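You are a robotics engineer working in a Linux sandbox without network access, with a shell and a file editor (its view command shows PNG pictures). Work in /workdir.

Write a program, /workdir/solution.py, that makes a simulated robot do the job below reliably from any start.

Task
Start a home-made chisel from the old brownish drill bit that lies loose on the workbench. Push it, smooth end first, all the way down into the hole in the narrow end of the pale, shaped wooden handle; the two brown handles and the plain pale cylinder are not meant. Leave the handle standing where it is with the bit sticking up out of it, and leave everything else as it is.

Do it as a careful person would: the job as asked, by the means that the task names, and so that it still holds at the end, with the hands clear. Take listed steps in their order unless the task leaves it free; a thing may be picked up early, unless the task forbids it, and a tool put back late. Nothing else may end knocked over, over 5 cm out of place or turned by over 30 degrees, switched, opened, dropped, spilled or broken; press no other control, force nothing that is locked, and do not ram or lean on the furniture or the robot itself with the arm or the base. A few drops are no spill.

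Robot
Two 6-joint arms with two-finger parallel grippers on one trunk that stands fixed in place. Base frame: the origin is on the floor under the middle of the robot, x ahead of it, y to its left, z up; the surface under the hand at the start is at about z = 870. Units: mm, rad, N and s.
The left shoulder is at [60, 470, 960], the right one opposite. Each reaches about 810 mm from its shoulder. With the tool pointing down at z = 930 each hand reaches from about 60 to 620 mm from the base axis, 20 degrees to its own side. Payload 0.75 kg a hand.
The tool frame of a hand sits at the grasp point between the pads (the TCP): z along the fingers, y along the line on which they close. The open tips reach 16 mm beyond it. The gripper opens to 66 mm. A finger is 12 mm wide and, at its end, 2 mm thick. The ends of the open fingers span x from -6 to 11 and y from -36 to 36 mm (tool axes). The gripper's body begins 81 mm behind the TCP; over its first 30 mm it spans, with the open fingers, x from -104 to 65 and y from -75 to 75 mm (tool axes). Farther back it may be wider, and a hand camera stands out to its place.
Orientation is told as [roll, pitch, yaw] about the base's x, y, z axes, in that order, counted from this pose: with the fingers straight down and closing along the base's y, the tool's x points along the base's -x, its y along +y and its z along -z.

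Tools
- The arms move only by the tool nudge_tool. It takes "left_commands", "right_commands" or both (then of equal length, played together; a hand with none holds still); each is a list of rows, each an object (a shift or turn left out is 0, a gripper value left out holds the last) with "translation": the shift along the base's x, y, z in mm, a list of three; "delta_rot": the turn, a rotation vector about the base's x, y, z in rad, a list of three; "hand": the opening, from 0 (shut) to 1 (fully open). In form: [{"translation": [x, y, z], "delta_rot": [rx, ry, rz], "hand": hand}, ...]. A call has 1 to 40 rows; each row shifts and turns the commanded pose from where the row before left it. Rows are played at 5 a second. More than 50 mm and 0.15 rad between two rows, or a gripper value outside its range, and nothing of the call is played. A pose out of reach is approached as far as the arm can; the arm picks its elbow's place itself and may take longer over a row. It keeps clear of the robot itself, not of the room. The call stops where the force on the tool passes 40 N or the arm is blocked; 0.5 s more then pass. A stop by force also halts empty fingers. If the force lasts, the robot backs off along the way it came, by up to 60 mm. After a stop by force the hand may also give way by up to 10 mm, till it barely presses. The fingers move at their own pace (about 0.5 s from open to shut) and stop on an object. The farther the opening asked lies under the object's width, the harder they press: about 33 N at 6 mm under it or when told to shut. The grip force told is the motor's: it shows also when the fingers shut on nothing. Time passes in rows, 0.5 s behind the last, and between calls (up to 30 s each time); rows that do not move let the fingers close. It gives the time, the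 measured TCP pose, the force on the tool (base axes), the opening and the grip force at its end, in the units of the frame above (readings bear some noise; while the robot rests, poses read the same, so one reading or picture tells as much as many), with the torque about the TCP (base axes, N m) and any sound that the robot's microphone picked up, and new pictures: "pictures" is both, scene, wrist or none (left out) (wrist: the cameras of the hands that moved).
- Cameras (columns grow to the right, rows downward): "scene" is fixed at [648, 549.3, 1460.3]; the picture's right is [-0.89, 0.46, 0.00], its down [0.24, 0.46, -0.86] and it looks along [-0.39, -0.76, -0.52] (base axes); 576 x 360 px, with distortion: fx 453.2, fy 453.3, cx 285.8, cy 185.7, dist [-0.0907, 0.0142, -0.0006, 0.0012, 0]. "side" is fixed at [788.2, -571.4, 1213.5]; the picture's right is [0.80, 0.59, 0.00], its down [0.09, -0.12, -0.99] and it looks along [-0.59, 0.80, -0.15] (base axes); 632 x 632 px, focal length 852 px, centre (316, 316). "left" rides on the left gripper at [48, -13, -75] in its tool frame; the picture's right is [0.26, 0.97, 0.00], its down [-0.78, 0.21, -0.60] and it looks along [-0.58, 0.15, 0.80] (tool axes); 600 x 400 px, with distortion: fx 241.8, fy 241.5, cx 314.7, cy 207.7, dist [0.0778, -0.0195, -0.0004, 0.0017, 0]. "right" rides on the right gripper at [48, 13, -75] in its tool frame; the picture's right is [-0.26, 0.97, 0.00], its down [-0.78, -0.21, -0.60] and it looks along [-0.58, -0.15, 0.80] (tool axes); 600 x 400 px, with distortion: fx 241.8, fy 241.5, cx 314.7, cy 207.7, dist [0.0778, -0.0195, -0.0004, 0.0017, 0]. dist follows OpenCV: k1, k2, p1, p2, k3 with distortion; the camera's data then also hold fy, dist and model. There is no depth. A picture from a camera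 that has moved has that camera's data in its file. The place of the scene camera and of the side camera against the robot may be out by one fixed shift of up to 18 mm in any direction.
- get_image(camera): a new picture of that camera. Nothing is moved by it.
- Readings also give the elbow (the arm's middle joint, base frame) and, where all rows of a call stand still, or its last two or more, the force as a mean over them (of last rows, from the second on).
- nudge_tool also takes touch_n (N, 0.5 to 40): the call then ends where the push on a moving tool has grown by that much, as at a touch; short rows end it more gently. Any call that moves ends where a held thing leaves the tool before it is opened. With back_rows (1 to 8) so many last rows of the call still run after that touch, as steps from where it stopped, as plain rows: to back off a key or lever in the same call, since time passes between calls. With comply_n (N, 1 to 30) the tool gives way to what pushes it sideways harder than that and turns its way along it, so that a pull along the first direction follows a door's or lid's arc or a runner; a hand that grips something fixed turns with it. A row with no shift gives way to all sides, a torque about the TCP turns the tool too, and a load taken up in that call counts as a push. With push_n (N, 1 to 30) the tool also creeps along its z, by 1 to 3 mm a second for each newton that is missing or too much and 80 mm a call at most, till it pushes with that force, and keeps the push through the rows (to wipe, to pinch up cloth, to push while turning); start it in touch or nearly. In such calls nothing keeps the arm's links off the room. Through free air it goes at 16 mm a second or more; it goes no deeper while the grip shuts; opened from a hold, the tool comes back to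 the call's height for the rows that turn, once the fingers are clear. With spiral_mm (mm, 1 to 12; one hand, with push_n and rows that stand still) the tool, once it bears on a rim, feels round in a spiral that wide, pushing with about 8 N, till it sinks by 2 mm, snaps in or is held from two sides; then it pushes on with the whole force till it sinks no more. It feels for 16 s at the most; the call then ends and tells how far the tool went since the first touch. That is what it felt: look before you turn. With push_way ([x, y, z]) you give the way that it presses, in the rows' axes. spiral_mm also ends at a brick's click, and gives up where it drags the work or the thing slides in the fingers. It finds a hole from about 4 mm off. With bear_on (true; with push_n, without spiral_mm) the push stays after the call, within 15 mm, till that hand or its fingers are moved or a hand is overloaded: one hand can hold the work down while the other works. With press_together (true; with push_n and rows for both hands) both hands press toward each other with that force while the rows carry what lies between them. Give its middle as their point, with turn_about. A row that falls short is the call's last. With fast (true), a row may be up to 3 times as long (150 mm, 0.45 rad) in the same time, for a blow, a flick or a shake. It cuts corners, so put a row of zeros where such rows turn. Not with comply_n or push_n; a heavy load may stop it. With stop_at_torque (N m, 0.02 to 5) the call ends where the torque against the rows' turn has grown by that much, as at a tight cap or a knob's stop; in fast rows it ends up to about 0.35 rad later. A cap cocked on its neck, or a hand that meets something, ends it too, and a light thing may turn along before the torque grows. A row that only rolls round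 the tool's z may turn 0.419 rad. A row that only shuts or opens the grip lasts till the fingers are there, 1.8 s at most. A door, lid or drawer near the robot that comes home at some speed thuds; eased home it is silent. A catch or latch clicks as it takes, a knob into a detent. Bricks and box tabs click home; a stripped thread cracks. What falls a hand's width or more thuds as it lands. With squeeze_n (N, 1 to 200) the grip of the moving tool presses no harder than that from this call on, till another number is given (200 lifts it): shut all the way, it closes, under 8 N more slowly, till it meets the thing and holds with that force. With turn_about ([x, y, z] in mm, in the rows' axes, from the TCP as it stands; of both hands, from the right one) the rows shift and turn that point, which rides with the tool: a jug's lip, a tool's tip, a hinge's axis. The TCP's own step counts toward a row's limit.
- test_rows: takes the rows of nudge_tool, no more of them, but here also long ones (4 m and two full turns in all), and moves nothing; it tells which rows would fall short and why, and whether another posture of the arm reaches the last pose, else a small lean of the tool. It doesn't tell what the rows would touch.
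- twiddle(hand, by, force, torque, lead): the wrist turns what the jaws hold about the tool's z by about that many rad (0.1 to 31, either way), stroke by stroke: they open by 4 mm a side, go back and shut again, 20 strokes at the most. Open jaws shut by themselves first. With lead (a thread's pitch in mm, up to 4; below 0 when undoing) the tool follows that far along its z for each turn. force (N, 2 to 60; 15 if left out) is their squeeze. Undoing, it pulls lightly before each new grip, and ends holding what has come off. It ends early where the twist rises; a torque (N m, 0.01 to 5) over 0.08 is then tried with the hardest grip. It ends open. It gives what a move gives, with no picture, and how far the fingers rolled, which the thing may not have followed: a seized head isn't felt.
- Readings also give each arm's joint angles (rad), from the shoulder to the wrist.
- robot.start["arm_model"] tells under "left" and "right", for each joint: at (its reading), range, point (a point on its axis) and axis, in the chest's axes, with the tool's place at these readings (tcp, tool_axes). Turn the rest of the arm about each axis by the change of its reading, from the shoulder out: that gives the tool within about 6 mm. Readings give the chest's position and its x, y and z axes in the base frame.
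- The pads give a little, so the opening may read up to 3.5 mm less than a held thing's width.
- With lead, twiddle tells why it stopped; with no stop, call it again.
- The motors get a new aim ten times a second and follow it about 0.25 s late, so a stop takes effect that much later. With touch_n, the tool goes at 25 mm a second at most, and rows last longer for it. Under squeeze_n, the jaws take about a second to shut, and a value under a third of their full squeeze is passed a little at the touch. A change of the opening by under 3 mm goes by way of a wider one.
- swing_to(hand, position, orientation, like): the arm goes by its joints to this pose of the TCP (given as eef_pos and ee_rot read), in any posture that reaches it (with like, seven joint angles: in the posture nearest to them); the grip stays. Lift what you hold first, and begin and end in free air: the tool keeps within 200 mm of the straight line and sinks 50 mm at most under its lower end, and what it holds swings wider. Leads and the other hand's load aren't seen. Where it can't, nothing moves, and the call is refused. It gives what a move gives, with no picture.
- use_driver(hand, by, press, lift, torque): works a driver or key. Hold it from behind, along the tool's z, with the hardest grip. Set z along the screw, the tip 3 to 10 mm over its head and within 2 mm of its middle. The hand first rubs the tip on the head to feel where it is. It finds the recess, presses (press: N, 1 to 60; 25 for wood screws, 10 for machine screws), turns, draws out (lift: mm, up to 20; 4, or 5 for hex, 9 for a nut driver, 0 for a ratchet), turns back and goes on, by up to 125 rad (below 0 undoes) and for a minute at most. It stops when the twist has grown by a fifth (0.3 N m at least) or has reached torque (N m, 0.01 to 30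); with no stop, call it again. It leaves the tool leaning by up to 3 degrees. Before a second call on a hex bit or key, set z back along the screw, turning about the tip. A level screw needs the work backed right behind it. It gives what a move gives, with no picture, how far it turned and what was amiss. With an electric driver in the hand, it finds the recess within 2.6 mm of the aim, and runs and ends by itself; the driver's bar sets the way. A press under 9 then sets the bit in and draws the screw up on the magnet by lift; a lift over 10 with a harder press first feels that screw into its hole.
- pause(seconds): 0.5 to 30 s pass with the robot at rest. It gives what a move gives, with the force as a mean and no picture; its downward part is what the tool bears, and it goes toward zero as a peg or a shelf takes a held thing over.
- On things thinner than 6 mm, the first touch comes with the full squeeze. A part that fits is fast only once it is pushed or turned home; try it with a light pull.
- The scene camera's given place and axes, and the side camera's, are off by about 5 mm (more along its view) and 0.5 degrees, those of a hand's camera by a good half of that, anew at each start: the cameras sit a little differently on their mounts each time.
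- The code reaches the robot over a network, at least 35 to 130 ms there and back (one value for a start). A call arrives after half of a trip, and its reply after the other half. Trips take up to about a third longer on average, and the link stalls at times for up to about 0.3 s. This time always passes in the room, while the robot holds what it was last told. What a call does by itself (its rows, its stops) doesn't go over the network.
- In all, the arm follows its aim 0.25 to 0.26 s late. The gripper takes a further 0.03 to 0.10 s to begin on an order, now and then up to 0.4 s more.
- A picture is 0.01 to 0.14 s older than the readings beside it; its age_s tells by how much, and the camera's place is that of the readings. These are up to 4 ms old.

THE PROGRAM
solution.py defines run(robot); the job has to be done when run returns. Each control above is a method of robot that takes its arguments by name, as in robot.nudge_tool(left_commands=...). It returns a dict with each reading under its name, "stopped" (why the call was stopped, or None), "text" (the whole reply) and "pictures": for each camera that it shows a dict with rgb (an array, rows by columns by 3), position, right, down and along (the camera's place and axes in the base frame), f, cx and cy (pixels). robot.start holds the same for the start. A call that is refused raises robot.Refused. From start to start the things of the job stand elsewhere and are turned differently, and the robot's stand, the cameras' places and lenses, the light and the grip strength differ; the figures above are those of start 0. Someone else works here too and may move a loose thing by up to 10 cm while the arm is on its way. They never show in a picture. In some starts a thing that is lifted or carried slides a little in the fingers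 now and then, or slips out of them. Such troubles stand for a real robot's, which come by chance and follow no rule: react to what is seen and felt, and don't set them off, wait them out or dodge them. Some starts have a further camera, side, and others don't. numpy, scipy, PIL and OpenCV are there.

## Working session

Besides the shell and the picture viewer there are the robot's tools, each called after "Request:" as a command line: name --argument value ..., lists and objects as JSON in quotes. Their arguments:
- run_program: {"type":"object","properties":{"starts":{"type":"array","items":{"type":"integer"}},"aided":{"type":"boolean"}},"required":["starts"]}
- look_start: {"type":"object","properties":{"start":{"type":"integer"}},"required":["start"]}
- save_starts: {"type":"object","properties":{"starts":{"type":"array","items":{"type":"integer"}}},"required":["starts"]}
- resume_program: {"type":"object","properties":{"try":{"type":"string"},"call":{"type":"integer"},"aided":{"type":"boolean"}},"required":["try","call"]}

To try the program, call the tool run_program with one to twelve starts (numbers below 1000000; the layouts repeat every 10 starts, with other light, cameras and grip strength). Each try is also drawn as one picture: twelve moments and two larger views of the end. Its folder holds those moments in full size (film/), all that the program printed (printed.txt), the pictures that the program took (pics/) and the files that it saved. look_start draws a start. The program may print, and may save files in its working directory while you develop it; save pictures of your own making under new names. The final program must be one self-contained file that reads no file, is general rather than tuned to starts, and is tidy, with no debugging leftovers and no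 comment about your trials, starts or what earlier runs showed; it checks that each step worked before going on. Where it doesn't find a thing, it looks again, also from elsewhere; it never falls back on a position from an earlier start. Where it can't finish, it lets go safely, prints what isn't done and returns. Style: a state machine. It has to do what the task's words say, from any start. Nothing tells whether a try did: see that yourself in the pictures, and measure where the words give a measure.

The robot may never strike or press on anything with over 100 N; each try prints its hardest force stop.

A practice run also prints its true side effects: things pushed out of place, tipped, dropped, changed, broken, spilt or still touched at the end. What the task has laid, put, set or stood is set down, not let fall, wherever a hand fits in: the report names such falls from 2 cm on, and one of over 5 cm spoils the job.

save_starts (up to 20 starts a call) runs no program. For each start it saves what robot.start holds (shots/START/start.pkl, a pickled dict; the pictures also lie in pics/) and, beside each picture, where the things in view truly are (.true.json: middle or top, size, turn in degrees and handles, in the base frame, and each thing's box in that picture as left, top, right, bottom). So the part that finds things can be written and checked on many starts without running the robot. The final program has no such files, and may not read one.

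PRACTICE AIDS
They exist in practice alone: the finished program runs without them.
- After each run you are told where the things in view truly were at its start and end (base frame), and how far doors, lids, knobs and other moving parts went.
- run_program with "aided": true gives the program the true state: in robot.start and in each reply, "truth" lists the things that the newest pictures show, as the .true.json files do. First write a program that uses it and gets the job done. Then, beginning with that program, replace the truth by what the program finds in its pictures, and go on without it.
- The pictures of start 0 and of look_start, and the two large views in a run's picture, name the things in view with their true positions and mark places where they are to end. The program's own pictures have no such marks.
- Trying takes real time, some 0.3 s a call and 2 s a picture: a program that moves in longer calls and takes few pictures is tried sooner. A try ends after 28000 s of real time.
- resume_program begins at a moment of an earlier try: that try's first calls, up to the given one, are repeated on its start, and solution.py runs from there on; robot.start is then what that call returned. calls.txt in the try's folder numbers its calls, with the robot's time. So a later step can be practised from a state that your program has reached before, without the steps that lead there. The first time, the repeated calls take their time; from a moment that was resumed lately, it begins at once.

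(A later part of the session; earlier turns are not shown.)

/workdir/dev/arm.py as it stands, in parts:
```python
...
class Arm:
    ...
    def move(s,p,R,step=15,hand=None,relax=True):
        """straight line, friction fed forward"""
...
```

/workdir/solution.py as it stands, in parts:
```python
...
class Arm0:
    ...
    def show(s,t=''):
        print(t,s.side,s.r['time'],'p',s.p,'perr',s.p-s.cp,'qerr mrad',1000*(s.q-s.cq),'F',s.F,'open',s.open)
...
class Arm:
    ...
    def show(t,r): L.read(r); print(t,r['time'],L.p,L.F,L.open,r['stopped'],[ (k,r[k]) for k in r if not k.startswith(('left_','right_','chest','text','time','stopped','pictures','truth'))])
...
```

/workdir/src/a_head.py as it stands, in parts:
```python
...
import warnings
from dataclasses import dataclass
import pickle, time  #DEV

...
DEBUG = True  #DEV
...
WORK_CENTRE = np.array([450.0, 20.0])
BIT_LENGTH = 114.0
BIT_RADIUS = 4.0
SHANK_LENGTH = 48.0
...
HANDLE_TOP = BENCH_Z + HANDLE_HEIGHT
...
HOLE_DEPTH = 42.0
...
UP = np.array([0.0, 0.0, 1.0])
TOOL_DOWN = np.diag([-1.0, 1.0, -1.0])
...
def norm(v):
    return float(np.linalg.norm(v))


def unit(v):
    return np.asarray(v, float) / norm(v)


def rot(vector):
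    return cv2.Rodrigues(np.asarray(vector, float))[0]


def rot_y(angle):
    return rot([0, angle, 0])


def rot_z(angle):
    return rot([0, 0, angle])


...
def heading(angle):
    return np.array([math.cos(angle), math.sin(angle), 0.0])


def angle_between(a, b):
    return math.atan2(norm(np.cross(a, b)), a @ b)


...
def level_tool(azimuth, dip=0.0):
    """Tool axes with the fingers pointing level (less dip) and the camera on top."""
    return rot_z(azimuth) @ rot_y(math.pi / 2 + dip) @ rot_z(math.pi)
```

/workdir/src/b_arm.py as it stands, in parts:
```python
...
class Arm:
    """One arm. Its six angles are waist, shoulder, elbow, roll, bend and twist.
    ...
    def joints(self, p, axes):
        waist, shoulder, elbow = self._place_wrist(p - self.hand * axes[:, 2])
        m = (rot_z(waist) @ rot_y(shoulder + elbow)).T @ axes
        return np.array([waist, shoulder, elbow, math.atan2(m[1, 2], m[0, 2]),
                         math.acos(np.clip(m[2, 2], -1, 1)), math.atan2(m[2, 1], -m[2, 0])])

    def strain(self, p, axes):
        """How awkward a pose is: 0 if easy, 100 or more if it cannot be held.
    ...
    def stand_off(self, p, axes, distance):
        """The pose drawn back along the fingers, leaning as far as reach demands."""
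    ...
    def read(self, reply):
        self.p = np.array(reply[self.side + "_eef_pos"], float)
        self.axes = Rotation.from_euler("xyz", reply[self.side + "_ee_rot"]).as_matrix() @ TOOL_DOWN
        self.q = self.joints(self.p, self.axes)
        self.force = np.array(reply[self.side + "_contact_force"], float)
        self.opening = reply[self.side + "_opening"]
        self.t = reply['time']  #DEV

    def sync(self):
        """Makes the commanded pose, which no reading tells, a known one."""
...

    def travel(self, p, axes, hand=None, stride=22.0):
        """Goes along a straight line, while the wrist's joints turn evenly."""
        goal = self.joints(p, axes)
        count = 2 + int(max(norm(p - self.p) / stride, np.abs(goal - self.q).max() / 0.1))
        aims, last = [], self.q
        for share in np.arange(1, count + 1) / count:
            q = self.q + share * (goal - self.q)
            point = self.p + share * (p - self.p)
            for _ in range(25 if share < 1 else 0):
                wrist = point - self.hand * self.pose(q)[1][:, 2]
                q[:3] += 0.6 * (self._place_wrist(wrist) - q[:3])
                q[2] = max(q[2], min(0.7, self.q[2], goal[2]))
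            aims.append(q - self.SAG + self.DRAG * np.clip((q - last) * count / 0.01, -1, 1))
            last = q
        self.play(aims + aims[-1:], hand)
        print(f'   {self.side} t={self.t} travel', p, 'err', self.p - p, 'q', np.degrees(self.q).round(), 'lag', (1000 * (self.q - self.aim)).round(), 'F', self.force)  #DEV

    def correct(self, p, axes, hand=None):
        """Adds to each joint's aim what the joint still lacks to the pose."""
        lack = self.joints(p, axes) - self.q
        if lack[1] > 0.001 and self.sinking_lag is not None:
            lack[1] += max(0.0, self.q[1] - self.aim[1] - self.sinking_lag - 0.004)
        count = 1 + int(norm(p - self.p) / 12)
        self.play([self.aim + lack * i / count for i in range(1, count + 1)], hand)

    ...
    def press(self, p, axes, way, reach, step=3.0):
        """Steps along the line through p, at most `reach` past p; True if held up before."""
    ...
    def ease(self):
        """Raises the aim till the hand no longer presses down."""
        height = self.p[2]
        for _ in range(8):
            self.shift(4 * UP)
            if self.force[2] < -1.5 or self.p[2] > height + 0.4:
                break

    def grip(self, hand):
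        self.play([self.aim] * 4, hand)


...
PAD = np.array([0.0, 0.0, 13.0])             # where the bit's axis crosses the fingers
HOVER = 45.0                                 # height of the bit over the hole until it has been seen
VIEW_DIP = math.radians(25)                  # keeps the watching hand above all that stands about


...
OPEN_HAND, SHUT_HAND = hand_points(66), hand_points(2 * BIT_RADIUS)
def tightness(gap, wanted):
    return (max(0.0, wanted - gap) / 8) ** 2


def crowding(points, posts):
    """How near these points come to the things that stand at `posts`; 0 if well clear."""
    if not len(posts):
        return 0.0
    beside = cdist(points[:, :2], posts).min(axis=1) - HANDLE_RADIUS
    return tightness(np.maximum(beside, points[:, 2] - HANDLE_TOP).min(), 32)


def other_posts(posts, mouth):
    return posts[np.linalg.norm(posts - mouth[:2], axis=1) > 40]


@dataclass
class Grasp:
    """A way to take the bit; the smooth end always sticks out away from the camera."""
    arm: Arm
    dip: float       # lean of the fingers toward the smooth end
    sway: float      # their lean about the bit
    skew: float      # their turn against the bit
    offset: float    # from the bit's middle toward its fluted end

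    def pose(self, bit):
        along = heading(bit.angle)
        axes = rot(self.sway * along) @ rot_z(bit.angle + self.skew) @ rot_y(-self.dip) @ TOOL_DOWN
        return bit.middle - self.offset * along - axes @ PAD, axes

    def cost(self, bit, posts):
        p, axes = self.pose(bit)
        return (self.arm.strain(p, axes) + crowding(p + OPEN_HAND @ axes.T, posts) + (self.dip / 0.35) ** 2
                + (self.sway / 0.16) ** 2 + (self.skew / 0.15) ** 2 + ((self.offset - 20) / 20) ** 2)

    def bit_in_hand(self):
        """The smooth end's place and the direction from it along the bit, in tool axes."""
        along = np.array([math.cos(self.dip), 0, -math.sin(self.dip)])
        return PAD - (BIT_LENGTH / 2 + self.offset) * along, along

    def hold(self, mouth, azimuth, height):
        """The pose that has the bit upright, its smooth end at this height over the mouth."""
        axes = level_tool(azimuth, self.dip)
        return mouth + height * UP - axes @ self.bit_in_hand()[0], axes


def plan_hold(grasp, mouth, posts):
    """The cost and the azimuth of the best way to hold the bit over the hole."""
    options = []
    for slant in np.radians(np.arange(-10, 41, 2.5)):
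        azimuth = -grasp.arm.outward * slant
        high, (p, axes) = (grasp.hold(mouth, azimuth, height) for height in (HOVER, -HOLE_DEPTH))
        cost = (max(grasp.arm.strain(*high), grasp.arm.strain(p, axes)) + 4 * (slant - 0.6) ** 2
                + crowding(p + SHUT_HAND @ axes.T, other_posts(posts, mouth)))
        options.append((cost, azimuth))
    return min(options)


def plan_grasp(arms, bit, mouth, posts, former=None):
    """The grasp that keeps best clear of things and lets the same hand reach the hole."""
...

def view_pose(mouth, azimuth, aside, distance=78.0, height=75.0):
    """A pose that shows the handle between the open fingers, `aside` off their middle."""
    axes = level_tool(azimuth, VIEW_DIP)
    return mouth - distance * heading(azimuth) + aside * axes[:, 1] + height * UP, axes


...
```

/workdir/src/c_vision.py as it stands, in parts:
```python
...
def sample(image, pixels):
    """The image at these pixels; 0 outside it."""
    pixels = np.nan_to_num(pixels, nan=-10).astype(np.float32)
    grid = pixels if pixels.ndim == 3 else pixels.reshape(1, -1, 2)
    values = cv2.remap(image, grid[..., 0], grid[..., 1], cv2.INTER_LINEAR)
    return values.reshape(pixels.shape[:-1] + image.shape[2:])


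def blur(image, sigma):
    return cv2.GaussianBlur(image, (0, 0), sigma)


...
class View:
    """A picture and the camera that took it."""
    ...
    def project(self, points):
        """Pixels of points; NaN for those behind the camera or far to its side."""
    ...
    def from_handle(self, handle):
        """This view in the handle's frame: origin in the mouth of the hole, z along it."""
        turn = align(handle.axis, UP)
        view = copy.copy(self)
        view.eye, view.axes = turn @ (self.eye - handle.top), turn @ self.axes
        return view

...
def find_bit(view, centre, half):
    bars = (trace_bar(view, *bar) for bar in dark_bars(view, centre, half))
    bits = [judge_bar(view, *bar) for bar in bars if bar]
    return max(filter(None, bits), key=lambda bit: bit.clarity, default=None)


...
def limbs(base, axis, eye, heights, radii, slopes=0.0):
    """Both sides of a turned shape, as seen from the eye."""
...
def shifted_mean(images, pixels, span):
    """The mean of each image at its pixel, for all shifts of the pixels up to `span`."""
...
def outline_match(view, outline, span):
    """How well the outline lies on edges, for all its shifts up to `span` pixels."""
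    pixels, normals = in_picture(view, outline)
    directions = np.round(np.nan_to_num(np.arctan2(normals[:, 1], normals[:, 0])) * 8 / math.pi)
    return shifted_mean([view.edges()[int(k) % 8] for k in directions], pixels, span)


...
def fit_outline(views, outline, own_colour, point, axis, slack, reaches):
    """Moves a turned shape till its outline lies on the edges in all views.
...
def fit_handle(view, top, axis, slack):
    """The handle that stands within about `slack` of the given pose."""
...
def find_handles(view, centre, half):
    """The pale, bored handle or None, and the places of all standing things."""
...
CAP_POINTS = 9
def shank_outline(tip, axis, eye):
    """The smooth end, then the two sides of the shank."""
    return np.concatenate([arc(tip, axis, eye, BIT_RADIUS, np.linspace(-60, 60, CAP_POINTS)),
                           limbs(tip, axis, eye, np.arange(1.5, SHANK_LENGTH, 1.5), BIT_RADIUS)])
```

```bash
cd /workdir/src; python3 - <<'E'
s=open('b_arm.py').read()
i=s.index('def view_pose')
s=s[:i]+'''@dataclass
class Station:
    """A pose of the watching hand, dipped so that it stays above all that stands about."""
    axes: np.ndarray
    spot: np.ndarray         # where it has the mouth of the hole, in tool axes
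    handle: object = None    # the handle as last seen from here

    def pose(self, mouth):
        return mouth - self.axes @ self.spot, self.axes


def upright_station(azimuth, aside=0.0, back=0.0):
    """Shows the handle between the open fingers."""
    return Station(level_tool(azimuth, 0.44), np.array([-35 - 0.4 * back, -aside, 102 + back]))


def sideways_station(azimuth, outward):
    """Shows it beside the fingers; the hand is narrow so, and its camera faces the holder."""
    return Station(level_tool(azimuth, 0.6) @ rot_z(outward * math.pi / 2), np.array([0, -15 * outward, 115]))


def plan_stations(arm, grasp, hold_azimuth, mouth, posts):
    """Two stations that see the handle from far apart; the one next to the holder first."""
    holds = [grasp.hold(mouth, hold_azimuth, height) for height in (HOVER, 0, -HOLE_DEPTH)]
    holder = np.concatenate([p + SHUT_HAND @ axes.T for p, axes in holds])
    others = other_posts(posts, mouth) - mouth[:2]

    def rate(station):
        p, axes = station.pose(mouth)
        hand = p + OPEN_HAND @ axes.T
        sight = unit((mouth - p - axes @ arm.eye)[:2])
        backdrop = np.any((others @ sight > 0) & (np.abs(others @ [sight[1], -sight[0]]) < 22))
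        cost = (0.5 * arm.strain(p, axes) + tightness(cdist(hand, holder).min(), 40) + 0.7 * backdrop
                + tightness(mouth[0] - hand[:, 0].max(), -45))
        return station, cost, sight

    azimuths = hold_azimuth - arm.outward * np.radians(np.arange(50, 125, 2.5))
    nears = [rate(sideways_station(azimuth, arm.outward)) for azimuth in azimuths]
    fars = [rate(upright_station(azimuth, -arm.outward * aside)) for azimuth in azimuths for aside in (0, 22)]
    near, far = min(itertools.product(nears, fars),
                    key=lambda pair: pair[0][1] + pair[1][1] + 2 / (norm(pair[0][2] - pair[1][2]) + 0.1))
    if DEBUG: print('   stations', [f'az {math.degrees(math.atan2(v[0].axes[1, 2], v[0].axes[0, 2])):.0f} {v[0].spot} cost {v[1]:.1f} sight {math.degrees(math.atan2(v[2][1], v[2][0])):.0f}' for v in (near, far)])  #DEV
    return [near[0], far[0]]


'''
s=s.replace("VIEW_DIP = math.radians(25)                  # keeps the watching hand above all that stands about\n","")
s=s.replace("4 * (slant - 0.6) ** 2","2 * (slant - 0.5) ** 2")
s=s.replace('''    def travel(self, p, axes, hand=None, stride=22.0):
        """Goes along a straight line, while the wrist's joints turn evenly."""
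        goal = self.joints(p, axes)
        count = 2 + int(max(norm(p - self.p) / stride, np.abs(goal - self.q).max() / 0.1))''','''    def travel(self, p, axes, hand=None):
        """Goes along a straight line, while the wrist's joints turn evenly."""
        goal = self.joints(p, axes)
        count = 2 + int(max(norm(p - self.p) / 22, np.abs(goal - self.q).max() / 0.1))''')
open('b_arm.py','w').write(s)
E
cat > t_plan.py <<'E'
exec(open('a_head.py').read()); exec(open('b_arm.py').read())
from types import SimpleNamespace as NS
d=pickle.load(open('../shots/0/start.pkl','rb'))
robot=NS(start=d)
L,R=Arm(robot,'left'),Arm(robot,'right')
def path(arm,a,b):
    arm.p,arm.q=a[0],arm.joints(*a); out=[]
    arm.play=lambda aims,hand=None: out.extend(aims)
    import io,contextlib
    with contextlib.redirect_stdout(io.StringIO()): arm.travel(*b)
    return [arm.pose(q+arm.SAG) for q in out]
def pts(pose,H=OPEN_HAND): return pose[0]+H@pose[1].T
lay=[(371,70,-27,555,-50),(465,138,65,555,-50),(312,-44,-21,505,-50),(359,91,118,555,0),(501,-57,102,605,-50),(360,6,24,605,-50),(351,157,179,555,-50),(471,142,141,555,0)]
def plan(x,y,a,hx,hy,move=(0,0),views=True):
    posts=np.array([[hx+move[0],hy+move[1]],[hx+5,hy+80],[hx+5,hy-80],[hx+115,hy]],float); mouth=np.r_[posts[0],1010.]
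    bit=NS(middle=np.array([x,y,874.]),angle=math.radians(a))
    c,g=plan_grasp((L,R),bit,mouth,posts); hc,az=plan_hold(g,mouth,posts); o=R if g.arm is L else L
    v=plan_stations(o,g,az,mouth,posts)
    p,ax=g.pose(bit)
    H=np.concatenate([pts(g.hold(mouth,az,h),SHUT_HAND) for h in (45,0)])
    P=path(o,v[0].pose(mouth),v[1].pose(mouth))
    park=(np.array([300,400.*o.outward,1150]),TOOL_DOWN)
    spot=upright_station(-o.outward*math.radians(50),0,70).pose(mouth)
    P2=path(o,park,spot)+path(o,spot,v[0].pose(mouth))
    rp,ra=g.hold(mouth,az,70); ready=(rp-120*heading(az),ra)
    P3=path(g.arm,g.arm.stand_off(p,ax,190),ready)
    HB=np.vstack([SHUT_HAND,g.bit_in_hand()[0]])
    ex=f'gap {min(cdist(pts(k),H).min() for k in P):.0f} low {min(pts(k)[:,2].min() for k in P):.0f} in-low {min(pts(k)[:,2].min() for k in P2):.0f} in-gap {min(cdist(pts(k),pts(ready,SHUT_HAND)).min() for k in P2):.0f} spotq {np.degrees(o.joints(*spot)).round()} carry-low {min(pts(k,HB)[:,2].min() for k in P3):.0f} crowd {max(crowding(pts(k,HB),posts) for k in P3):.1f} readyq {np.degrees(g.arm.joints(*ready)).round()}'
    return c,f'{x},{y},{a} h {mouth[:2]}: {g.arm.side} cost {c:.1f} dip {math.degrees(g.dip):.0f} sway {g.sway} skew {g.skew} off {g.offset} hold {hc:.1f} az {math.degrees(az):.0f} vq {[np.degrees(o.joints(*w.pose(mouth))).round().astype(int).tolist() for w in v]}\n      {ex}'
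if __name__=='__main__':
    for l in lay: print(plan(*l)[1])
    for mv in ((-100,0),(-70,70),(-70,-70),(50,40)):
        print(plan(*lay[5],mv)[1])
E
python3 t_plan.py
```

```text
   stations ['az 53 [  0  15 115] cost 0.1 sight 35', 'az 70 [-35. -22. 102.] cost 0.7 sight 86']
371,70,-27 h [555. -50.]: left cost 0.1 dip -7 sway 0 skew 0 off 20 hold 0.0 az -28 vq [[32, 19, 85, 39, 27, 42], [22, 32, 67, 64, 49, 100]]
      gap 44 low 1017 in-low 1017 in-gap 106 spotq [ 32.   9.  88.  42.  25. 133.] carry-low 1020 crowd 0.0 readyq [-61.  27.  83. 126.  43.  50.]
   stations ['az 53 [  0  15 115] cost 0.1 sight 35', 'az 70 [-35. -22. 102.] cost 0.7 sight 86']
465,138,65 h [555. -50.]: left cost 0.1 dip -7 sway 0 skew 0 off 20 hold 0.0 az -28 vq [[32, 19, 85, 39, 27, 42], [22, 32, 67, 64, 49, 100]]
      gap 44 low 1017 in-low 1017 in-gap 106 spotq [ 32.   9.  88.  42.  25. 133.] carry-low 1027 crowd 0.0 readyq [-61.  27.  83. 126.  43.  50.]
   stations ['az -60 [  0 -15 115] cost 0.1 sight -43', 'az -70 [-35.  22. 102.] cost 0.7 sight -86']
312,-44,-21 h [505. -50.]: right cost 0.0 dip 0 sway 0 skew 0 off 20 hold 0.0 az 28 vq [[-43, 25, 77, -32, 27, -51], [-36, 33, 66, -59, 37, -110]]
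      gap 45 low 1016 in-low 1017 in-gap 105 spotq [ -49.   14.   81.   -3.   19. -177.] carry-low 1042 crowd 0.0 readyq [  61.    5.  106. -119.   39.  -55.]
   stations ['az 55 [  0  15 115] cost 0.0 sight 38', 'az 70 [-35. -22. 102.] cost 0.7 sight 86']
359,91,118 h [555.   0.]: left cost 1.1 dip 0 sway 0 skew -0.15 off 20 hold 0.0 az -22 vq [[36, 25, 77, 34, 28, 48], [27, 37, 60, 61, 45, 107]]
      gap 39 low 1016 in-low 1017 in-gap 97 spotq [ 38.  15.  81.  29.  22. 148.] carry-low 1044 crowd 0.0 readyq [-61.  20.  88. 111.  42.  63.]
   stations ['az -60 [  0 -15 115] cost 0.0 sight -43', 'az -65 [-35.  22. 102.] cost 1.5 sight -81']
501,-57,102 h [605. -50.]: right cost 2.5 dip 8 sway -0.22 skew 0 off 20 hold 0.1 az 15 vq [[-35, 41, 51, -33, 39, -48], [-31, 50, 38, -48, 43, -125]]
      gap 33 low 1013 in-low 1016 in-gap 84 spotq [ -39.   29.   62.  -22.   27. -156.] carry-low 1061 crowd 0.0 readyq [ 56.  21.  80. -91.  41. -82.]
   stations ['az -60 [  0 -15 115] cost 0.0 sight -43', 'az -65 [-35.  22. 102.] cost 1.5 sight -81']
360,6,24 h [605. -50.]: right cost 0.3 dip 8 sway 0 skew 0 off 20 hold 0.1 az 15 vq [[-35, 41, 51, -33, 39, -48], [-31, 50, 38, -48, 43, -125]]
      gap 33 low 1013 in-low 1016 in-gap 84 spotq [ -39.   29.   62.  -22.   27. -156.] carry-low 1062 crowd 0.0 readyq [ 56.  21.  80. -91.  41. -82.]
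   stations ['az 53 [  0  15 115] cost 0.1 sight 35', 'az 70 [-35. -22. 102.] cost 0.7 sight 86']
351,157,179 h [555. -50.]: left cost 0.1 dip -7 sway 0 skew 0 off 20 hold 0.0 az -28 vq [[32, 19, 85, 39, 27, 42], [22, 32, 67, 64, 49, 100]]
      gap 44 low 1017 in-low 1017 in-gap 106 spotq [ 32.   9.  88.  42.  25. 133.] carry-low 1018 crowd 0.0 readyq [-61.  27.  83. 126.  43.  50.]
   stations ['az 55 [  0  15 115] cost 0.0 sight 38', 'az 70 [-35. -22. 102.] cost 0.7 sight 86']
471,142,141 h [555.   0.]: left cost 2.5 dip -15 sway 0.12 skew -0.15 off 20 hold 0.0 az -28 vq [[36, 25, 77, 34, 28, 48], [27, 37, 60, 61, 45, 107]]
      gap 45 low 1016 in-low 1017 in-gap 106 spotq [ 38.  15.  81.  29.  22. 148.] carry-low 1007 crowd 0.0 readyq [-57.  22.  96. 143.  52.  34.]
   stations ['az -65 [  0 -15 115] cost 0.0 sight -48', 'az -70 [-35.  22. 102.] cost 0.0 sight -86']
360,6,24 h [505. -50.]: right cost 0.2 dip 8 sway 0 skew 0 off 20 hold 0.0 az 22 vq [[-40, 27, 74, -41, 33, -39], [-36, 33, 66, -59, 37, -110]]
      gap 43 low 1014 in-low 1017 in-gap 97 spotq [ -49.   14.   81.   -3.   19. -177.] carry-low 1060 crowd 0.0 readyq [ 65.   7.  98. -95.  42. -77.]
   stations ['az -58 [  0 -15 115] cost 0.0 sight -41', 'az -70 [-35.  22. 102.] cost 0.0 sight -86']
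360,6,24 h [535.  20.]: right cost 0.2 dip 8 sway 0 skew 0 off 20 hold 0.0 az 22 vq [[-34, 21, 83, -42, 30, -39], [-26, 31, 69, -64, 44, -102]]
      gap 43 low 1016 in-low 1018 in-gap 98 spotq [ -38.   10.   87.  -32.   22. -145.] carry-low 1062 crowd 0.0 readyq [ 65.  21.  81. -91.  42. -82.]
   stations ['az -58 [  0 -15 115] cost 0.0 sight -41', 'az -68 [-35.  22. 102.] cost 0.3 sight -83']
360,6,24 h [ 535. -120.]: right cost 0.3 dip 8 sway 0 skew 0 off 20 hold 0.1 az 18 vq [[-48, 39, 55, -16, 31, -71], [-41, 47, 42, -43, 36, -131]]
      gap 33 low 1014 in-low 1016 in-gap 72 spotq [-52.  29.  62.   4.  25. 175.] carry-low 1060 crowd 0.0 readyq [ 58.   1. 104. -96.  40. -76.]
   stations ['az -58 [  0 -15 115] cost 1.1 sight -41', 'az -60 [-35.  22. 102.] cost 1.9 sight -76']
360,6,24 h [655. -10.]: right cost 6.1 dip 0 sway 0 skew 0 off 20 hold 5.7 az 15 vq [[-29, 45, 45, -35, 43, -47], [-27, 53, 32, -45, 44, -129]]
      gap 29 low 1013 in-low 1016 in-gap 84 spotq [ -32.   33.   56.  -33.   32. -143.] carry-low 1028 crowd 0.0 readyq [  54.   34.   68. -103.   40.  -73.]
```

```bash
cd /workdir/src; python3 - <<'E'
s=open('b_arm.py').read()
old=s[s.index("    def bit_in_hand(self):"):s.index("def plan_hold")]
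new='''    def tip(self):
        """The smooth end, in tool axes."""
        return PAD - (BIT_LENGTH / 2 + self.offset) * self.along

    def hold(self, mouth, azimuth, height):
        """The pose that has the bit upright, its smooth end at this height over the mouth."""
        level = level_tool(azimuth)
        axes = align(level @ self.along, UP) @ level
        return mouth + height * UP - axes @ self.tip(), axes


'''
s=s.replace(old,new)
s=s.replace('''    offset: float    # from the bit's middle toward its fluted end
''','''    offset: float    # from the bit's middle toward its fluted end

    def __post_init__(self):
        self.along = np.array([math.cos(self.dip), 0, -math.sin(self.dip)])   # to the fluted end, in tool axes
''')
open('b_arm.py','w').write(s)
E
cat >> c_vision.py <<'E'


def shank_scores(view, tip, axis, slack):
    """For each shift of the tip's pixel: how well a shank matches there, and at which tilt."""
    sight = tip - view.eye
    span = 3 + int(1.2 * slack * view.lens[0, 0] / norm(sight))
    brightness, redness, yellowness = np.moveaxis(blur(view.log, 0.8) - view.bench, -1, 0)
    brown = np.clip((redness + yellowness) / 0.08, 0, 1) * np.clip((brightness + 2.4) / 0.4, 0, 1)
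    tilts = np.arange(-0.008 * slack, 0.008 * slack + 0.01, 0.025)
    scores = []
    for tilt in tilts:
        leaning = rot(tilt * unit(sight)) @ axis
        outline = shank_outline(tip, leaning, view.eye)
        past = limbs(tip, leaning, view.eye, -np.arange(5.0, 11.0), BIT_RADIUS)
        core = view.project(tip + np.arange(2, SHANK_LENGTH, 3)[:, None] * leaning)
        scores.append((outline_match(view, outline[CAP_POINTS:], span) + 0.3 * outline_match(view, outline[:CAP_POINTS], span)
                       - 0.3 * outline_match(view, past, span)) * shifted_mean([brown] * len(core), core, span))
    return np.max(scores, axis=0), tilts[np.argmax(scores, axis=0)].astype(np.float32), view.project(tip) - span


def find_shank(views, tip, axis, slack):
    """The smooth end and the bit's direction, from two views in the handle's frame, or None."""
    maps = [shank_scores(view, tip, axis, slack) for view in views]
    steps = np.linspace(-slack, slack, 2 * min(int(2 * slack), 35) + 1)
    places = tip + np.stack(np.meshgrid(steps, steps, steps), axis=-1).reshape(len(steps), -1, 3)
    total = sum(sample(score, view.project(places) - corner) for view, (score, _, corner) in zip(views, maps))
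    found = places[np.unravel_index(total.argmax(), total.shape)]
    planes = []
    for view, (_, tilts, corner) in zip(views, maps):
        sight, ray = unit(tip - view.eye), unit(found - view.eye)
        tilt = sample(tilts, view.project(found[None]) - corner)[0]
        planes.append(np.cross(ray, align(sight, ray) @ rot(tilt * sight) @ axis))
    along = unit(np.cross(*planes))
    rough = found  #DEV
    found, along, hits = fit_outline(views, shank_outline, lambda inside: inside[:, 1] > 0.06 * inside[:, 0],
                                     found, along * np.sign(along @ axis), 10.0, (4, 3, 2, 2, 2))
    if DEBUG: print(f'    shank {total.max():.2f} prior', tip, 'rough', rough, 'fit', np.round(found, 2).tolist(), 'tilt', np.degrees(along[:2]), [f'{hit[:CAP_POINTS].mean():.2f}/{hit[CAP_POINTS:].mean():.2f}' for hit in hits])  #DEV
    if min(hit[CAP_POINTS:].mean() for hit in hits) < 0.5:
        return None
    return found, along


def bit_stands_in(view):
    """Whether a view in the handle's frame shows the bit rising out of the hole."""
    heights = np.arange(6, BIT_LENGTH - HOLE_DEPTH - 6, 1.5)
    match = max(outline_match(view, limbs(np.zeros(3), rot(tilt * unit(view.eye)) @ UP, view.eye, heights, BIT_RADIUS), 1).max()
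                for tilt in np.linspace(-0.06, 0.06, 7))
    if DEBUG: print(f'    stands {match:.2f}')  #DEV
    return match > 0.3


E
cat > d_job.py <<'E'
# ------------------------------------------------------------------- the job

PARK = np.array([300.0, 400.0, 1150.0])
LOOKOUTS = [                                 # place and forward lean of the left hand; the right one mirrors it
    ((400, 20, 1130), 0.7), ((340, 110, 1130), 0.25), ((380, 200, 1140), 0.6), ((330, -20, 1100), 0.0)]
NEAR_MISSES = [(0, 0), (0, 0), (0.7, 0), (-0.7, 0), (0, 0.7), (0, -0.7)]


class Lost(Exception):
    """The handle is not where it was."""


@dataclass
class Sight:
    """What one picture shows of the bench."""
    bit: Bit
    handle: Handle
    posts: np.ndarray

    @classmethod
    def of(cls, view):
        return cls(find_bit(view, WORK_CENTRE, 330), *find_handles(view, WORK_CENTRE, 300))


class Job:
    """The state machine: each state is a method that returns the next one.

    `mouth` is where the holding arm's readings have the mouth of the hole.
    """

    def __init__(self, robot):
        self.robot = robot
        self.arms = [Arm(robot, side) for side in ("left", "right")]
        self.holder, self.watcher = self.arms
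        self.pictures = robot.start["pictures"]
        self.fixed_cameras = [name for name in self.pictures if name not in ("left", "right")]
        self.bit = self.mouth = self.grasp = self.azimuth = self.stations = self.view = None
        self.posts = np.zeros((0, 2))
        self.misses = 0
        self.undone = "the bit has not been picked up"

    def run(self):
        state, visits = self.begin, Counter()
        while state:
            visits[state.__name__] += 1
            print(f'== {state.__name__} t={max(arm.t for arm in self.arms)} cpu={time.process_time():.0f}', self.robot.truth())  #DEV
            if visits[state.__name__] > (14 if state in (self.align, self.enter) else 6):
                self.give_up()
                return
            try:
                state = state()
            except (Dropped, Stopped, Lost, self.robot.Refused) as trouble:
                print(f"{state.__name__}: {type(trouble).__name__} {trouble}")
                state = self.withdraw

    # ---- helpers

    def look(self, camera):
        return View(self.robot.get_image(camera=camera)["pictures"][camera])

    def park(self, arm):
        place = PARK * [1, arm.outward, 1]
        if norm(arm.p - place) > 40:
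            arm.travel(place, TOOL_DOWN)

    def overviews(self):
        """Batches of views of the bench, from new places as long as more are asked for."""
        if self.pictures:
            pictures, self.pictures = self.pictures, None
            yield [View(picture) for picture in pictures.values()]
        else:
            yield [self.look(camera) for camera in self.fixed_cameras]
        free = [arm for arm in self.arms if not arm.holding]
        for lookouts, arm in itertools.product((LOOKOUTS[:2], LOOKOUTS[2:]), free):
            for other in self.arms:
                if other is not arm:
                    self.park(other)
            for place, lean in lookouts:
                arm.travel(np.array(place) * [1.0, arm.outward, 1], rot_y(-lean) @ TOOL_DOWN, hand=1.0)
                yield [self.look(arm.side)]

    def take_stock(self, sights, bit):
        """Notes where the handles stand, if it can be as seen from the bit; True if the pale one showed."""
        mouths, posts = [], []
        for sight in sorted(sights, key=lambda sight: sight.bit is None):
            shift = bit.middle - sight.bit.middle if bit and sight.bit else np.zeros(3)
            shift = shift[:2] * (norm(shift) < 60)
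            posts += list(sight.posts + shift)
            if sight.handle:
                mouths.append(np.append(sight.handle.top[:2] + shift, HANDLE_TOP))
        kept = []
        for post in posts + list(self.posts):
            if all(norm(post - other) > 40 for other in kept):
                kept.append(post)
        self.posts = np.reshape(kept, (-1, 2))
        self.bit = bit or self.bit
        self.mouth = mouths[0] if mouths else self.mouth
        print('   stock', bit and (bit.middle, round(math.degrees(bit.angle))), 'mouths', mouths, 'posts', self.posts.round().tolist())  #DEV
        return bool(mouths)

    def choose_grasp(self):
        cost, self.grasp = plan_grasp(self.arms, self.bit, self.mouth, self.posts, self.grasp)
        self.holder = self.grasp.arm
        self.watcher, = (arm for arm in self.arms if arm is not self.holder)
        print(f'   grasp {cost:.1f}', self.holder.side, round(math.degrees(self.grasp.dip)), self.grasp.sway, self.grasp.skew, self.grasp.offset)  #DEV
        return cost < 100

    def over_bit(self, distance, hand=None):
        self.holder.travel(*self.holder.stand_off(*self.grasp.pose(self.bit), distance), hand)

    def hold(self, height, aside=(0, 0)):
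        return self.grasp.hold(self.mouth + [*aside, 0], self.azimuth, height)

    def tip_offset(self):
        """From the mouth to the smooth end, by the readings."""
        return self.holder.p + self.holder.axes @ self.grasp.tip() - self.mouth

    def see(self, station):
        """The view from the station that the watcher is at, in the handle's frame."""
        view = self.look(self.watcher.side)
        known = station.handle
        handle = fit_handle(view, known.top, known.axis, 6) if known else fit_handle(view, self.mouth, UP, 30)
        print('    see', handle.top, np.degrees(handle.axis[:2]), handle.info)  #DEV
        self.robot.note('see', view.picture, handle.top, handle.axis)  #DEV
        if not (handle.shaped and (known or handle.pale and handle.bored)):
            raise Lost()
        station.handle = handle
        return view.from_handle(handle)

    def measure(self, slack):
        """Sees from both stations how the bit stands to the hole; False if the bit doesn't show."""
        views = [self.see(self.stations[0])]
        self.stations.reverse()
        self.watcher.travel(*self.stations[0].pose(self.mouth))
        views.append(self.see(self.stations[0]))
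        expected, direction = self.tip_offset(), self.holder.axes @ self.grasp.along
        self.robot.note('measure', expected, direction, slack)  #DEV
        seen = find_shank(views, expected, direction, slack)
        if seen is None or norm(seen[0] - expected) > 0.7 * slack:
            seen = find_shank(views, expected, direction, 35)
        if seen is None:
            return False
        self.grasp.along = self.holder.axes.T @ seen[1]
        self.mouth = self.mouth + self.tip_offset() - seen[0]
        print('    mouth', self.mouth, 'along', self.grasp.along.round(3).tolist(), self.robot.truth())  #DEV
        return True

    def sink_to(self, height, tolerance, aside=(0, 0), tries=8):
        """Brings the smooth end onto the hole's line and down to this height, never up."""
        for _ in range(tries):
            offset = self.tip_offset()
            if norm(offset[:2] - aside) < tolerance and offset[2] < height + 1.5:
                break
            floor = max(height, height + 0.4 * (offset[2] - height) - 2)
            self.holder.correct(*self.hold(min(floor, offset[2]), aside))
            print(f'     sink {height}', self.tip_offset(), 'lag', (1000 * (self.holder.q - self.holder.aim)).round())  #DEV

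    # ---- states

    def begin(self):
        for arm in self.arms:
            arm.sync()
        return self.survey

    def survey(self):
        """Finds the pale handle and, unless it is in the hand, the bit."""
        sights = []
        for views in self.overviews():
            sights += [Sight.of(view) for view in views]
            bits = [] if self.holder.holding else [sight.bit for sight in sights if sight.bit]
            if (bits or self.holder.holding) and any(sight.handle for sight in sights):
                self.take_stock(sights, max(bits, key=lambda bit: bit.clarity, default=None))
                if self.holder.holding:
                    return self.carry
                if self.choose_grasp():
                    return self.approach
                self.undone = "no hand can take the bit where it lies"
                return self.give_up
        self.undone = f"the {'bit' if any(sight.handle for sight in sights) else 'pale handle'} was not found"
        return self.give_up

    def approach(self):
        """Goes over the bit and sees whether the planned grasp still suits what is there."""
        self.park(self.watcher)
        self.over_bit(170, hand=1.0)
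        sights = [Sight.of(self.look(camera)) for camera in (self.holder.side, "scene")]
        if sights[0].bit is None:
            return self.withdraw
        planned, expected = self.grasp, self.bit
        self.take_stock(sights, sights[0].bit)
        if not self.choose_grasp():
            return self.withdraw
        return self.descend if self.grasp == planned and same_place(self.bit, expected, 45) else self.approach

    def descend(self):
        """Comes down on the bit, looking again on the way."""
        for distance in (75, 30):
            self.over_bit(distance)
            expected = self.bit
            seen = find_bit(self.look(self.holder.side), expected.middle, 90)
            print('   seen', seen and (seen.middle, round(math.degrees(seen.angle)), seen.length, round(seen.clarity, 1)))  #DEV
            if seen is None or not same_place(seen, expected, 20):
                return self.approach
            self.bit = seen
        return self.pick

    def pick(self):
        """Feels for the bench beside the bit, closes on the bit and lifts it."""
        p, axes = self.grasp.pose(self.bit)
        self.holder.correct(p - 16 * axes[:, 2], axes, hand=0.38)
        self.holder.press(p, axes, axes[:, 2], reach=20)
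        self.holder.ease()
        self.holder.grip(0.0)
        print('   gripped', self.holder.opening, self.holder.p - p, self.robot.truth())  #DEV
        if not BIT_RADIUS < self.holder.opening < 3 * BIT_RADIUS:
            self.holder.grip(0.5)
            self.over_bit(60)
            return self.approach
        self.holder.holding = True
        self.undone = "the bit is not in the handle"
        self.over_bit(60)
        self.over_bit(190)
        return self.carry

    def carry(self):
        """Turns the bit upright, short of the handle."""
        _, self.azimuth = plan_hold(self.grasp, self.mouth, self.posts)
        p, axes = self.hold(HOVER + 25)
        self.holder.travel(p - 120 * heading(self.azimuth), axes)
        return self.spot

    def spot(self):
        """Brings the watching hand to the handle and makes sure that it is the pale, bored one."""
        _, far = plan_stations(self.watcher, self.grasp, self.azimuth, self.mouth, self.posts)
        self.watcher.travel(*far.pose(self.mouth, back=70), hand=1.0)
        sight = Sight(None, *find_handles(self.look(self.watcher.side), self.mouth, 150))
        expected = self.mouth
        if not self.take_stock([sight], None):
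            return self.withdraw
        if norm(self.mouth - expected) > 50:
            self.park(self.watcher)
            return self.carry
        self.stations = plan_stations(self.watcher, self.grasp, self.azimuth, self.mouth, self.posts)
        self.watcher.travel(*self.stations[0].pose(self.mouth))
        return self.hover

    def hover(self):
        """Holds the bit well above the hole and finds it in the watcher's pictures."""
        self.holder.travel(*self.hold(HOVER))
        if not self.measure(35):
            return self.withdraw
        self.holder.travel(*self.hold(28))
        return self.align

    def align(self):
        """Lowers the bit to just over the hole, measuring anew at each halt."""
        for height, slack in ((16, 8), (6, 5), (6, 5), (6, 5)):
            self.sink_to(height, 1.0)
            if not self.measure(slack):
                return self.withdraw
            offset = self.tip_offset()
            lean = angle_between(self.holder.axes @ self.grasp.along, UP)
            if norm(offset[:2]) < 2 and offset[2] < 10 and lean < 0.035:
                break
        return self.enter

    def enter(self):
        """Lets the smooth end down into the mouth; lifts it again if it lands on the rim."""
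        aside = NEAR_MISSES[self.misses % len(NEAR_MISSES)]
        self.sink_to(2.5, 0.45, aside)
        if not self.holder.press(*self.hold(0, aside), -UP, reach=9):
            return self.seat
        self.misses += 1
        self.holder.travel(*self.hold(20))
        return self.align

    def seat(self):
        """Pushes the bit down until the bottom of the hole holds it up."""
        self.see(self.stations[0])
        held_up = self.holder.press(*self.hold(0), -UP, reach=HOLE_DEPTH + 8)
        depth = -self.tip_offset()[2]
        print('   depth', depth, held_up, self.robot.truth())  #DEV
        if depth < HOLE_DEPTH - 5:
            self.misses += 1
            self.holder.travel(*self.hold(20))
            return self.align
        return self.release

    def release(self):
        """Lets go and draws the hand back along its fingers."""
        self.holder.ease()
        self.holder.holding = False
        self.holder.grip(0.5)
        p, axes = self.holder.p, self.holder.axes
        self.holder.travel(p - 70 * heading(self.azimuth) + 20 * UP, axes)
        return self.check

    def check(self):
        """Sees that the handle stands where it stood, with the bit in it."""
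        if not bit_stands_in(self.see(self.stations[0])):
            return self.withdraw
        self.undone = None
        self.clear_hands()
        print("Done: the bit is seated in the pale handle.")
        return None

    def withdraw(self):
        """Takes the hands out of the way, to look at the whole bench again."""
        self.clear_hands()
        for arm in self.arms:
            self.park(arm)
        return self.survey

    def clear_hands(self):
        for arm in (self.watcher, self.holder):
            if arm.p[2] < PARK[2] - 30:
                back = 70 * arm.axes[:, 2]
                arm.travel(arm.p - back + max(30, PARK[2] - 40 - arm.p[2] + back[2]) * UP, arm.axes)

    def give_up(self):
        print(f"Not done: {self.undone}.")


def same_place(bit, other, tolerance):
    return norm(bit.middle - other.middle) < tolerance and math.cos(bit.angle - other.angle) > 0.96


def run(robot):
    robot = Rec(robot)  #DEV
    try: Job(robot).run()  #DEV
    finally: robot.save()  #DEV
    return  #DEV
    Job(robot).run()
E
cat > e_dev.py <<'E'


class Rec:
    def __init__(s, robot):
        s._r = robot; s.start = robot.start; s.Refused = robot.Refused; s.log = []; s.known = {}; s.keep(robot.start)
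    def keep(s, r):
        for t in r.get('truth', []): s.known[t['name']] = t
    def __getattr__(s, n):
        f = getattr(s._r, n)
        def g(**k):
            r = f(**k); s.keep(r)
            s.log.append((n, {a: b for a, b in k.items() if not a.endswith('commands')}, {a: b for a, b in r.items() if a not in ('text', 'arm_model')})); return r
        return g
    def note(s, *a): s.log.append(a)
    def truth(s):
        return ' '.join(f"[{n[:3]} {' '.join(str(round(v)) for v in t['centre'])} y{t.get('yaw', 0):.0f} t{t.get('tilt', 0)}]" for n, t in s.known.items() if n in ('old drill bit', 'ash chisel handle'))
    def save(s): pickle.dump(s.log, open('log.pkl', 'wb'))
E
python3 - <<'E'
s=open('b_arm.py').read()
s=s.replace('''    def pose(self, mouth):
        return mouth - self.axes @ self.spot, self.axes


def upright_station(azimuth, aside=0.0, back=0.0):
    """Shows the handle between the open fingers."""
    return Station(level_tool(azimuth, 0.44), np.array([-35 - 0.4 * back, -aside, 102 + back]))
''','''    def pose(self, mouth, back=0.0):
        return mouth - self.axes @ (self.spot + back * np.array([-0.4, 0, 1])), self.axes


def upright_station(azimuth, aside):
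    """Shows the handle between the open fingers."""
    return Station(level_tool(azimuth, 0.44), np.array([-35, -aside, 102]))
''')
open('b_arm.py','w').write(s)
s=open('a_head.py').read()
s=s.replace("from dataclasses import dataclass\n","from collections import Counter\nfrom dataclasses import dataclass\n")
open('a_head.py','w').write(s)
E
cat > build.py <<'E'
import sys,re
parts=[open(f'/workdir/src/{n}.py').read().rstrip('\n')+'\n' for n in ('a_head','b_arm','c_vision','d_job')]
s='\n\n'.join(parts)
if 'final' in sys.argv:
    s=''.join(l for l in s.splitlines(True) if not l.rstrip().endswith('#DEV'))
else:
    s=s+open('/workdir/src/e_dev.py').read()+"\n_print=print\n_lines=open('trace.txt','w')\ndef print(*a):\n    _print(*a,file=_lines,flush=True)\n    if not str(a[0]).startswith((' ','==')): _print(*a)\n"
open('/workdir/solution.py','w').write(s)
E
cat > t_survey.py <<'E'
exec(open('a_head.py').read()); exec(open('b_arm.py').read()); exec(open('c_vision.py').read()); exec(open('d_job.py').read())
import glob,json
DEBUG=False
for s in range(20):
    d=pickle.load(open(f'../shots/{s}/start.pkl','rb'))
    th={t['name']:t for f in glob.glob(f'../shots/{s}/pics/*.true.json') for t in json.load(open(f))['things']}
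    a=np.array(th['ash chisel handle']['centre'][:2]); b=th['old drill bit']; t0=time.time(); o=[]
    for k,p in d['pictures'].items():
        S=Sight.of(View(p))
        o.append(k[:2]+':'+(f" b{(S.bit.middle-b['centre'])[:2].round().astype(int)}{(math.degrees(S.bit.angle)-b['yaw']+180)%360-180:.0f}c{S.bit.clarity:.0f}" if S.bit else '')+(f" h{(S.handle.top[:2]-a).round().astype(int)}" if S.handle else '')+f' p{len(S.posts)}')
    print(s,' | '.join(o),f'{time.time()-t0:.1f}s')
E
python3 build.py; python3 t_survey.py
```

```text
0 sc: b[-13 -10]2c10 p4 | ri: h[19 -9] p6 | le: b[10  2]2c6 p4 | si: b[-9  8]-0c7 p5 5.5s
1 sc: b[-7 -1]0c9 h[ -3 -13] p6 | ri: h[ 9 37] p5 | le: p0 | si: b[-2  6]0c6 p1 4.0s
2 sc: h[ 5 -2] p5 | ri: p1 | le: b[0 5]-1c10 p3 | si: b[15 16]1c14 h[5 7] p8 4.1s
3 sc: b[ 3 -6]-1c6 h[  3 -13] p5 | ri: h[ 25 -26] p6 | le: b[ 8 -6]-2c13 p4 | si: b[ -9 -31]1c7 p2 4.4s
4 sc: b[ 0 -2]-1c7 p4 | ri: h[ 14 -36] p6 | le: h[ 15 -12] p4 | si: b[ 3 15]-1c8 h[4 5] p3 4.0s
5 sc: b[5 7]0c5 p4 | ri: h[5 7] p6 | le: p0 | si: p6 5.1s
6 sc: h[ 0 22] p5 | ri: p8 | le: p8 | si: b[ 2 -2]-1c10 h[2 0] p4 4.7s
7 sc: b[-9 25]1c7 h[-5 14] p5 | ri: h[-10   3] p8 | le: b[13 -1]1c11 h[11  7] p8 | si: b[ -8 -17]2c13 p2 4.5s
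8 sc: h[-7 -9] p5 | ri: b[ 10 -16]0c10 h[ 18 -11] p6 | le: b[-8  5]2c8 p3 | si: b[ 5 -6]-2c10 h[ 13 -36] p7 4.6s
9 sc: b[2 3]-1c6 p5 | ri: p0 | le: b[ -7 -19]-2c7 p3 | si: b[-3 -3]-0c7 p4 5.2s
10 sc: b[-11  -6]0c4 h[-13  -7] p4 | ri: h[ 18 -10] p7 | le: b[16  0]2c7 p4 | si: b[-3  1]-1c7 h[-2  6] p1 5.5s
11 sc: b[ 8 17]-0c6 h[1 7] p8 | ri: p1 | le: h[ 69 -12] p6 | si: b[4 1]0c16 h[  7 -12] p6 5.9s
12 sc: b[10  6]1c4 p4 | ri: p1 | le: p0 | si: b[ -6 -27]2c3 p5 6.9s
13 sc: b[-1 -1]0c12 h[-4  8] p4 | ri: h[ 22 -21] p5 | le: b[11 -4]-2c10 p1 | si: b[-5 22]0c10 h[-4 20] p2 4.9s
14 sc: b[ 6 -3]-0c4 p6 | ri: h[ 12 -38] p5 | le: b[ 17 -13]2c11 p1 | si: b[ 1 12]1c10 h[1 2] p5 5.2s
15 sc: b[  2 -13]-1c5 h[ -5 -23] p5 | ri: h[11  7] p4 | le: p3 | si: b[-6  8]0c5 h[-6 14] p2 4.7s
16 sc: b[-13  22]-1c5 h[-11  21] p5 | ri: p7 | le: p8 | si: b[ 1 -9]-1c10 h[ 2 -3] p5 5.2s
17 sc: b[14  0]1c6 h[ 13 -14] p5 | ri: h[-2  0] p8 | le: p8 | si: b[4 2]0c12 h[ 4 -1] p5 4.5s
18 sc: h[-1  1] p5 | ri: b[10 -9]0c15 h[17 -7] p6 | le: b[-10   3]2c9 p0 | si: b[ 1 24]1c7 h[3 8] p2 4.5s
19 sc: b[-7 -6]-0c5 h[-5 -5] p5 | ri: h[-12  10] p5 | le: b[ -9 -20]-2c11 p3 | si: b[ 16 -25]0c4 h[ 26 -37] p8 5.6s
```

Request:
run_program --starts '[0]' --aided true

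```text
start 0: the program ran to its end; ended at 546 s after 236 calls; force stops 1, the hardest at 40 N; side effects: bit held is still touched; picture: runs/013_start0/film.png
truly, at the start (base frame, mm): old drill bit middle [371.0, 70.0, 874.0], turned -27.0 degrees; ash chisel handle bore top [555.0, -50.0, 970.0], turned -90.0 degrees; cherry chisel handle middle [560.0, -130.0, 940.0], turned -90.0 degrees; walnut chisel handle middle [560.0, 30.0, 940.0], turned -90.0 degrees; ash chisel handle middle [555.0, -50.0, 940.0], turned -90.0 degrees; brass ferrule middle [545.0, 120.0, 877.0], turned -90.0 degrees; copper ferrule middle [540.0, 170.0, 877.0], turned -90.0 degrees; right eye shield middle [670.0, 115.0, 1099.0], turned to -0.0 degrees (shut 0.0, open 70.0); boring jig thumbscrew middle [581.0, -310.0, 1004.0], turned to 0.0 degrees (shut 0.0, open 900.0); thick drill bit middle [565.0, 288.0, 939.0], turned 124.0 degrees; medium drill bit middle [565.0, 330.0, 936.0], turned 93.0 degrees; boring jig shoe middle [637.0, -310.0, 1004.0], slid to 0.0 (shut 0.0, open 5.0)
truly, at the end (base frame, mm): old drill bit middle [312.0, -400.0, 1128.0], turned 1.0 degrees; ash chisel handle bore top [555.0, -50.0, 970.0], turned -91.0 degrees; boring jig thumbscrew middle [581.0, -310.0, 1004.0], turned to 0.0 degrees (shut 0.0, open 900.0); medium drill bit middle [565.0, 330.0, 936.0], turned 93.0 degrees; thin drill bit middle [565.0, 372.0, 927.0], turned -84.0 degrees; thick drill bit middle [565.0, 288.0, 939.0], turned 124.0 degrees; left eye shield middle [670.0, 385.0, 1099.0], turned to -0.0 degrees (shut 0.0, open 70.0); boring jig shoe middle [637.0, -310.0, 1004.0], slid to 0.0 (shut 0.0, open 5.0); glue dish middle [550.0, 470.0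, 881.0], turned -90.0 degrees; drill bit block middle [565.0, 330.0, 888.0], turned -90.0 degrees; sanding block middle [560.0, -510.0, 885.0], turned 0.0 degrees; drill press chuck middle [660.0, -310.0, 1293.0], turned to 0.0 degrees (shut 0.0, open 360.0); cherry chisel handle middle [560.0, -130.0, 940.0], turned -90.0 degrees; copper ferrule middle [540.0, 170.0, 877.0], turned -90.0 degrees; drill press quill middle [660.0, -310.0, 1398.0], slid to -0.0 (shut 0.0, open 86.0)
truly, parts that move: right eye shield turns from 0 (shut) to 70 (open) degrees: -0 at the start, -0 to -0 on the way, -0 at the end; boring jig thumbscrew turns from 0 (shut) to 900 (open) degrees: 0 at the start, 0 to 0 on the way, 0 at the end; boring jig shoe slides from 0 (shut) to 5 (open) mm: 0 at the start, 0 to 0 on the way, 0 at the end; left eye shield turns from 0 (shut) to 70 (open) degrees: -0 at the start, -0 to -0 on the way, -0 at the end; grinder switch turns from -15 (shut) to 15 (open) degrees: -15 at the start, -15 to -15 on the way, -15 at the end; drill press chuck turns from 0 (shut) to 360 (open) degrees: 0 at the start, 0 to 0 on the way, 0 at the end; drill press quill slides from 0 (shut) to 86 (open) mm: -0 at the start, -0 to -0 on the way, -0 at the end; grinding wheels turns from 0 (shut) to 360 (open) degrees: 0 at the start, 0 to 0 on the way, 0 at the end
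spot: Stopped stopped in row 4 (left hand): the force on the tool passed its limit at 40 N (the readings are from after the stop); the commanded pose is now the measured one
Not done: the bit is not in the handle.
```

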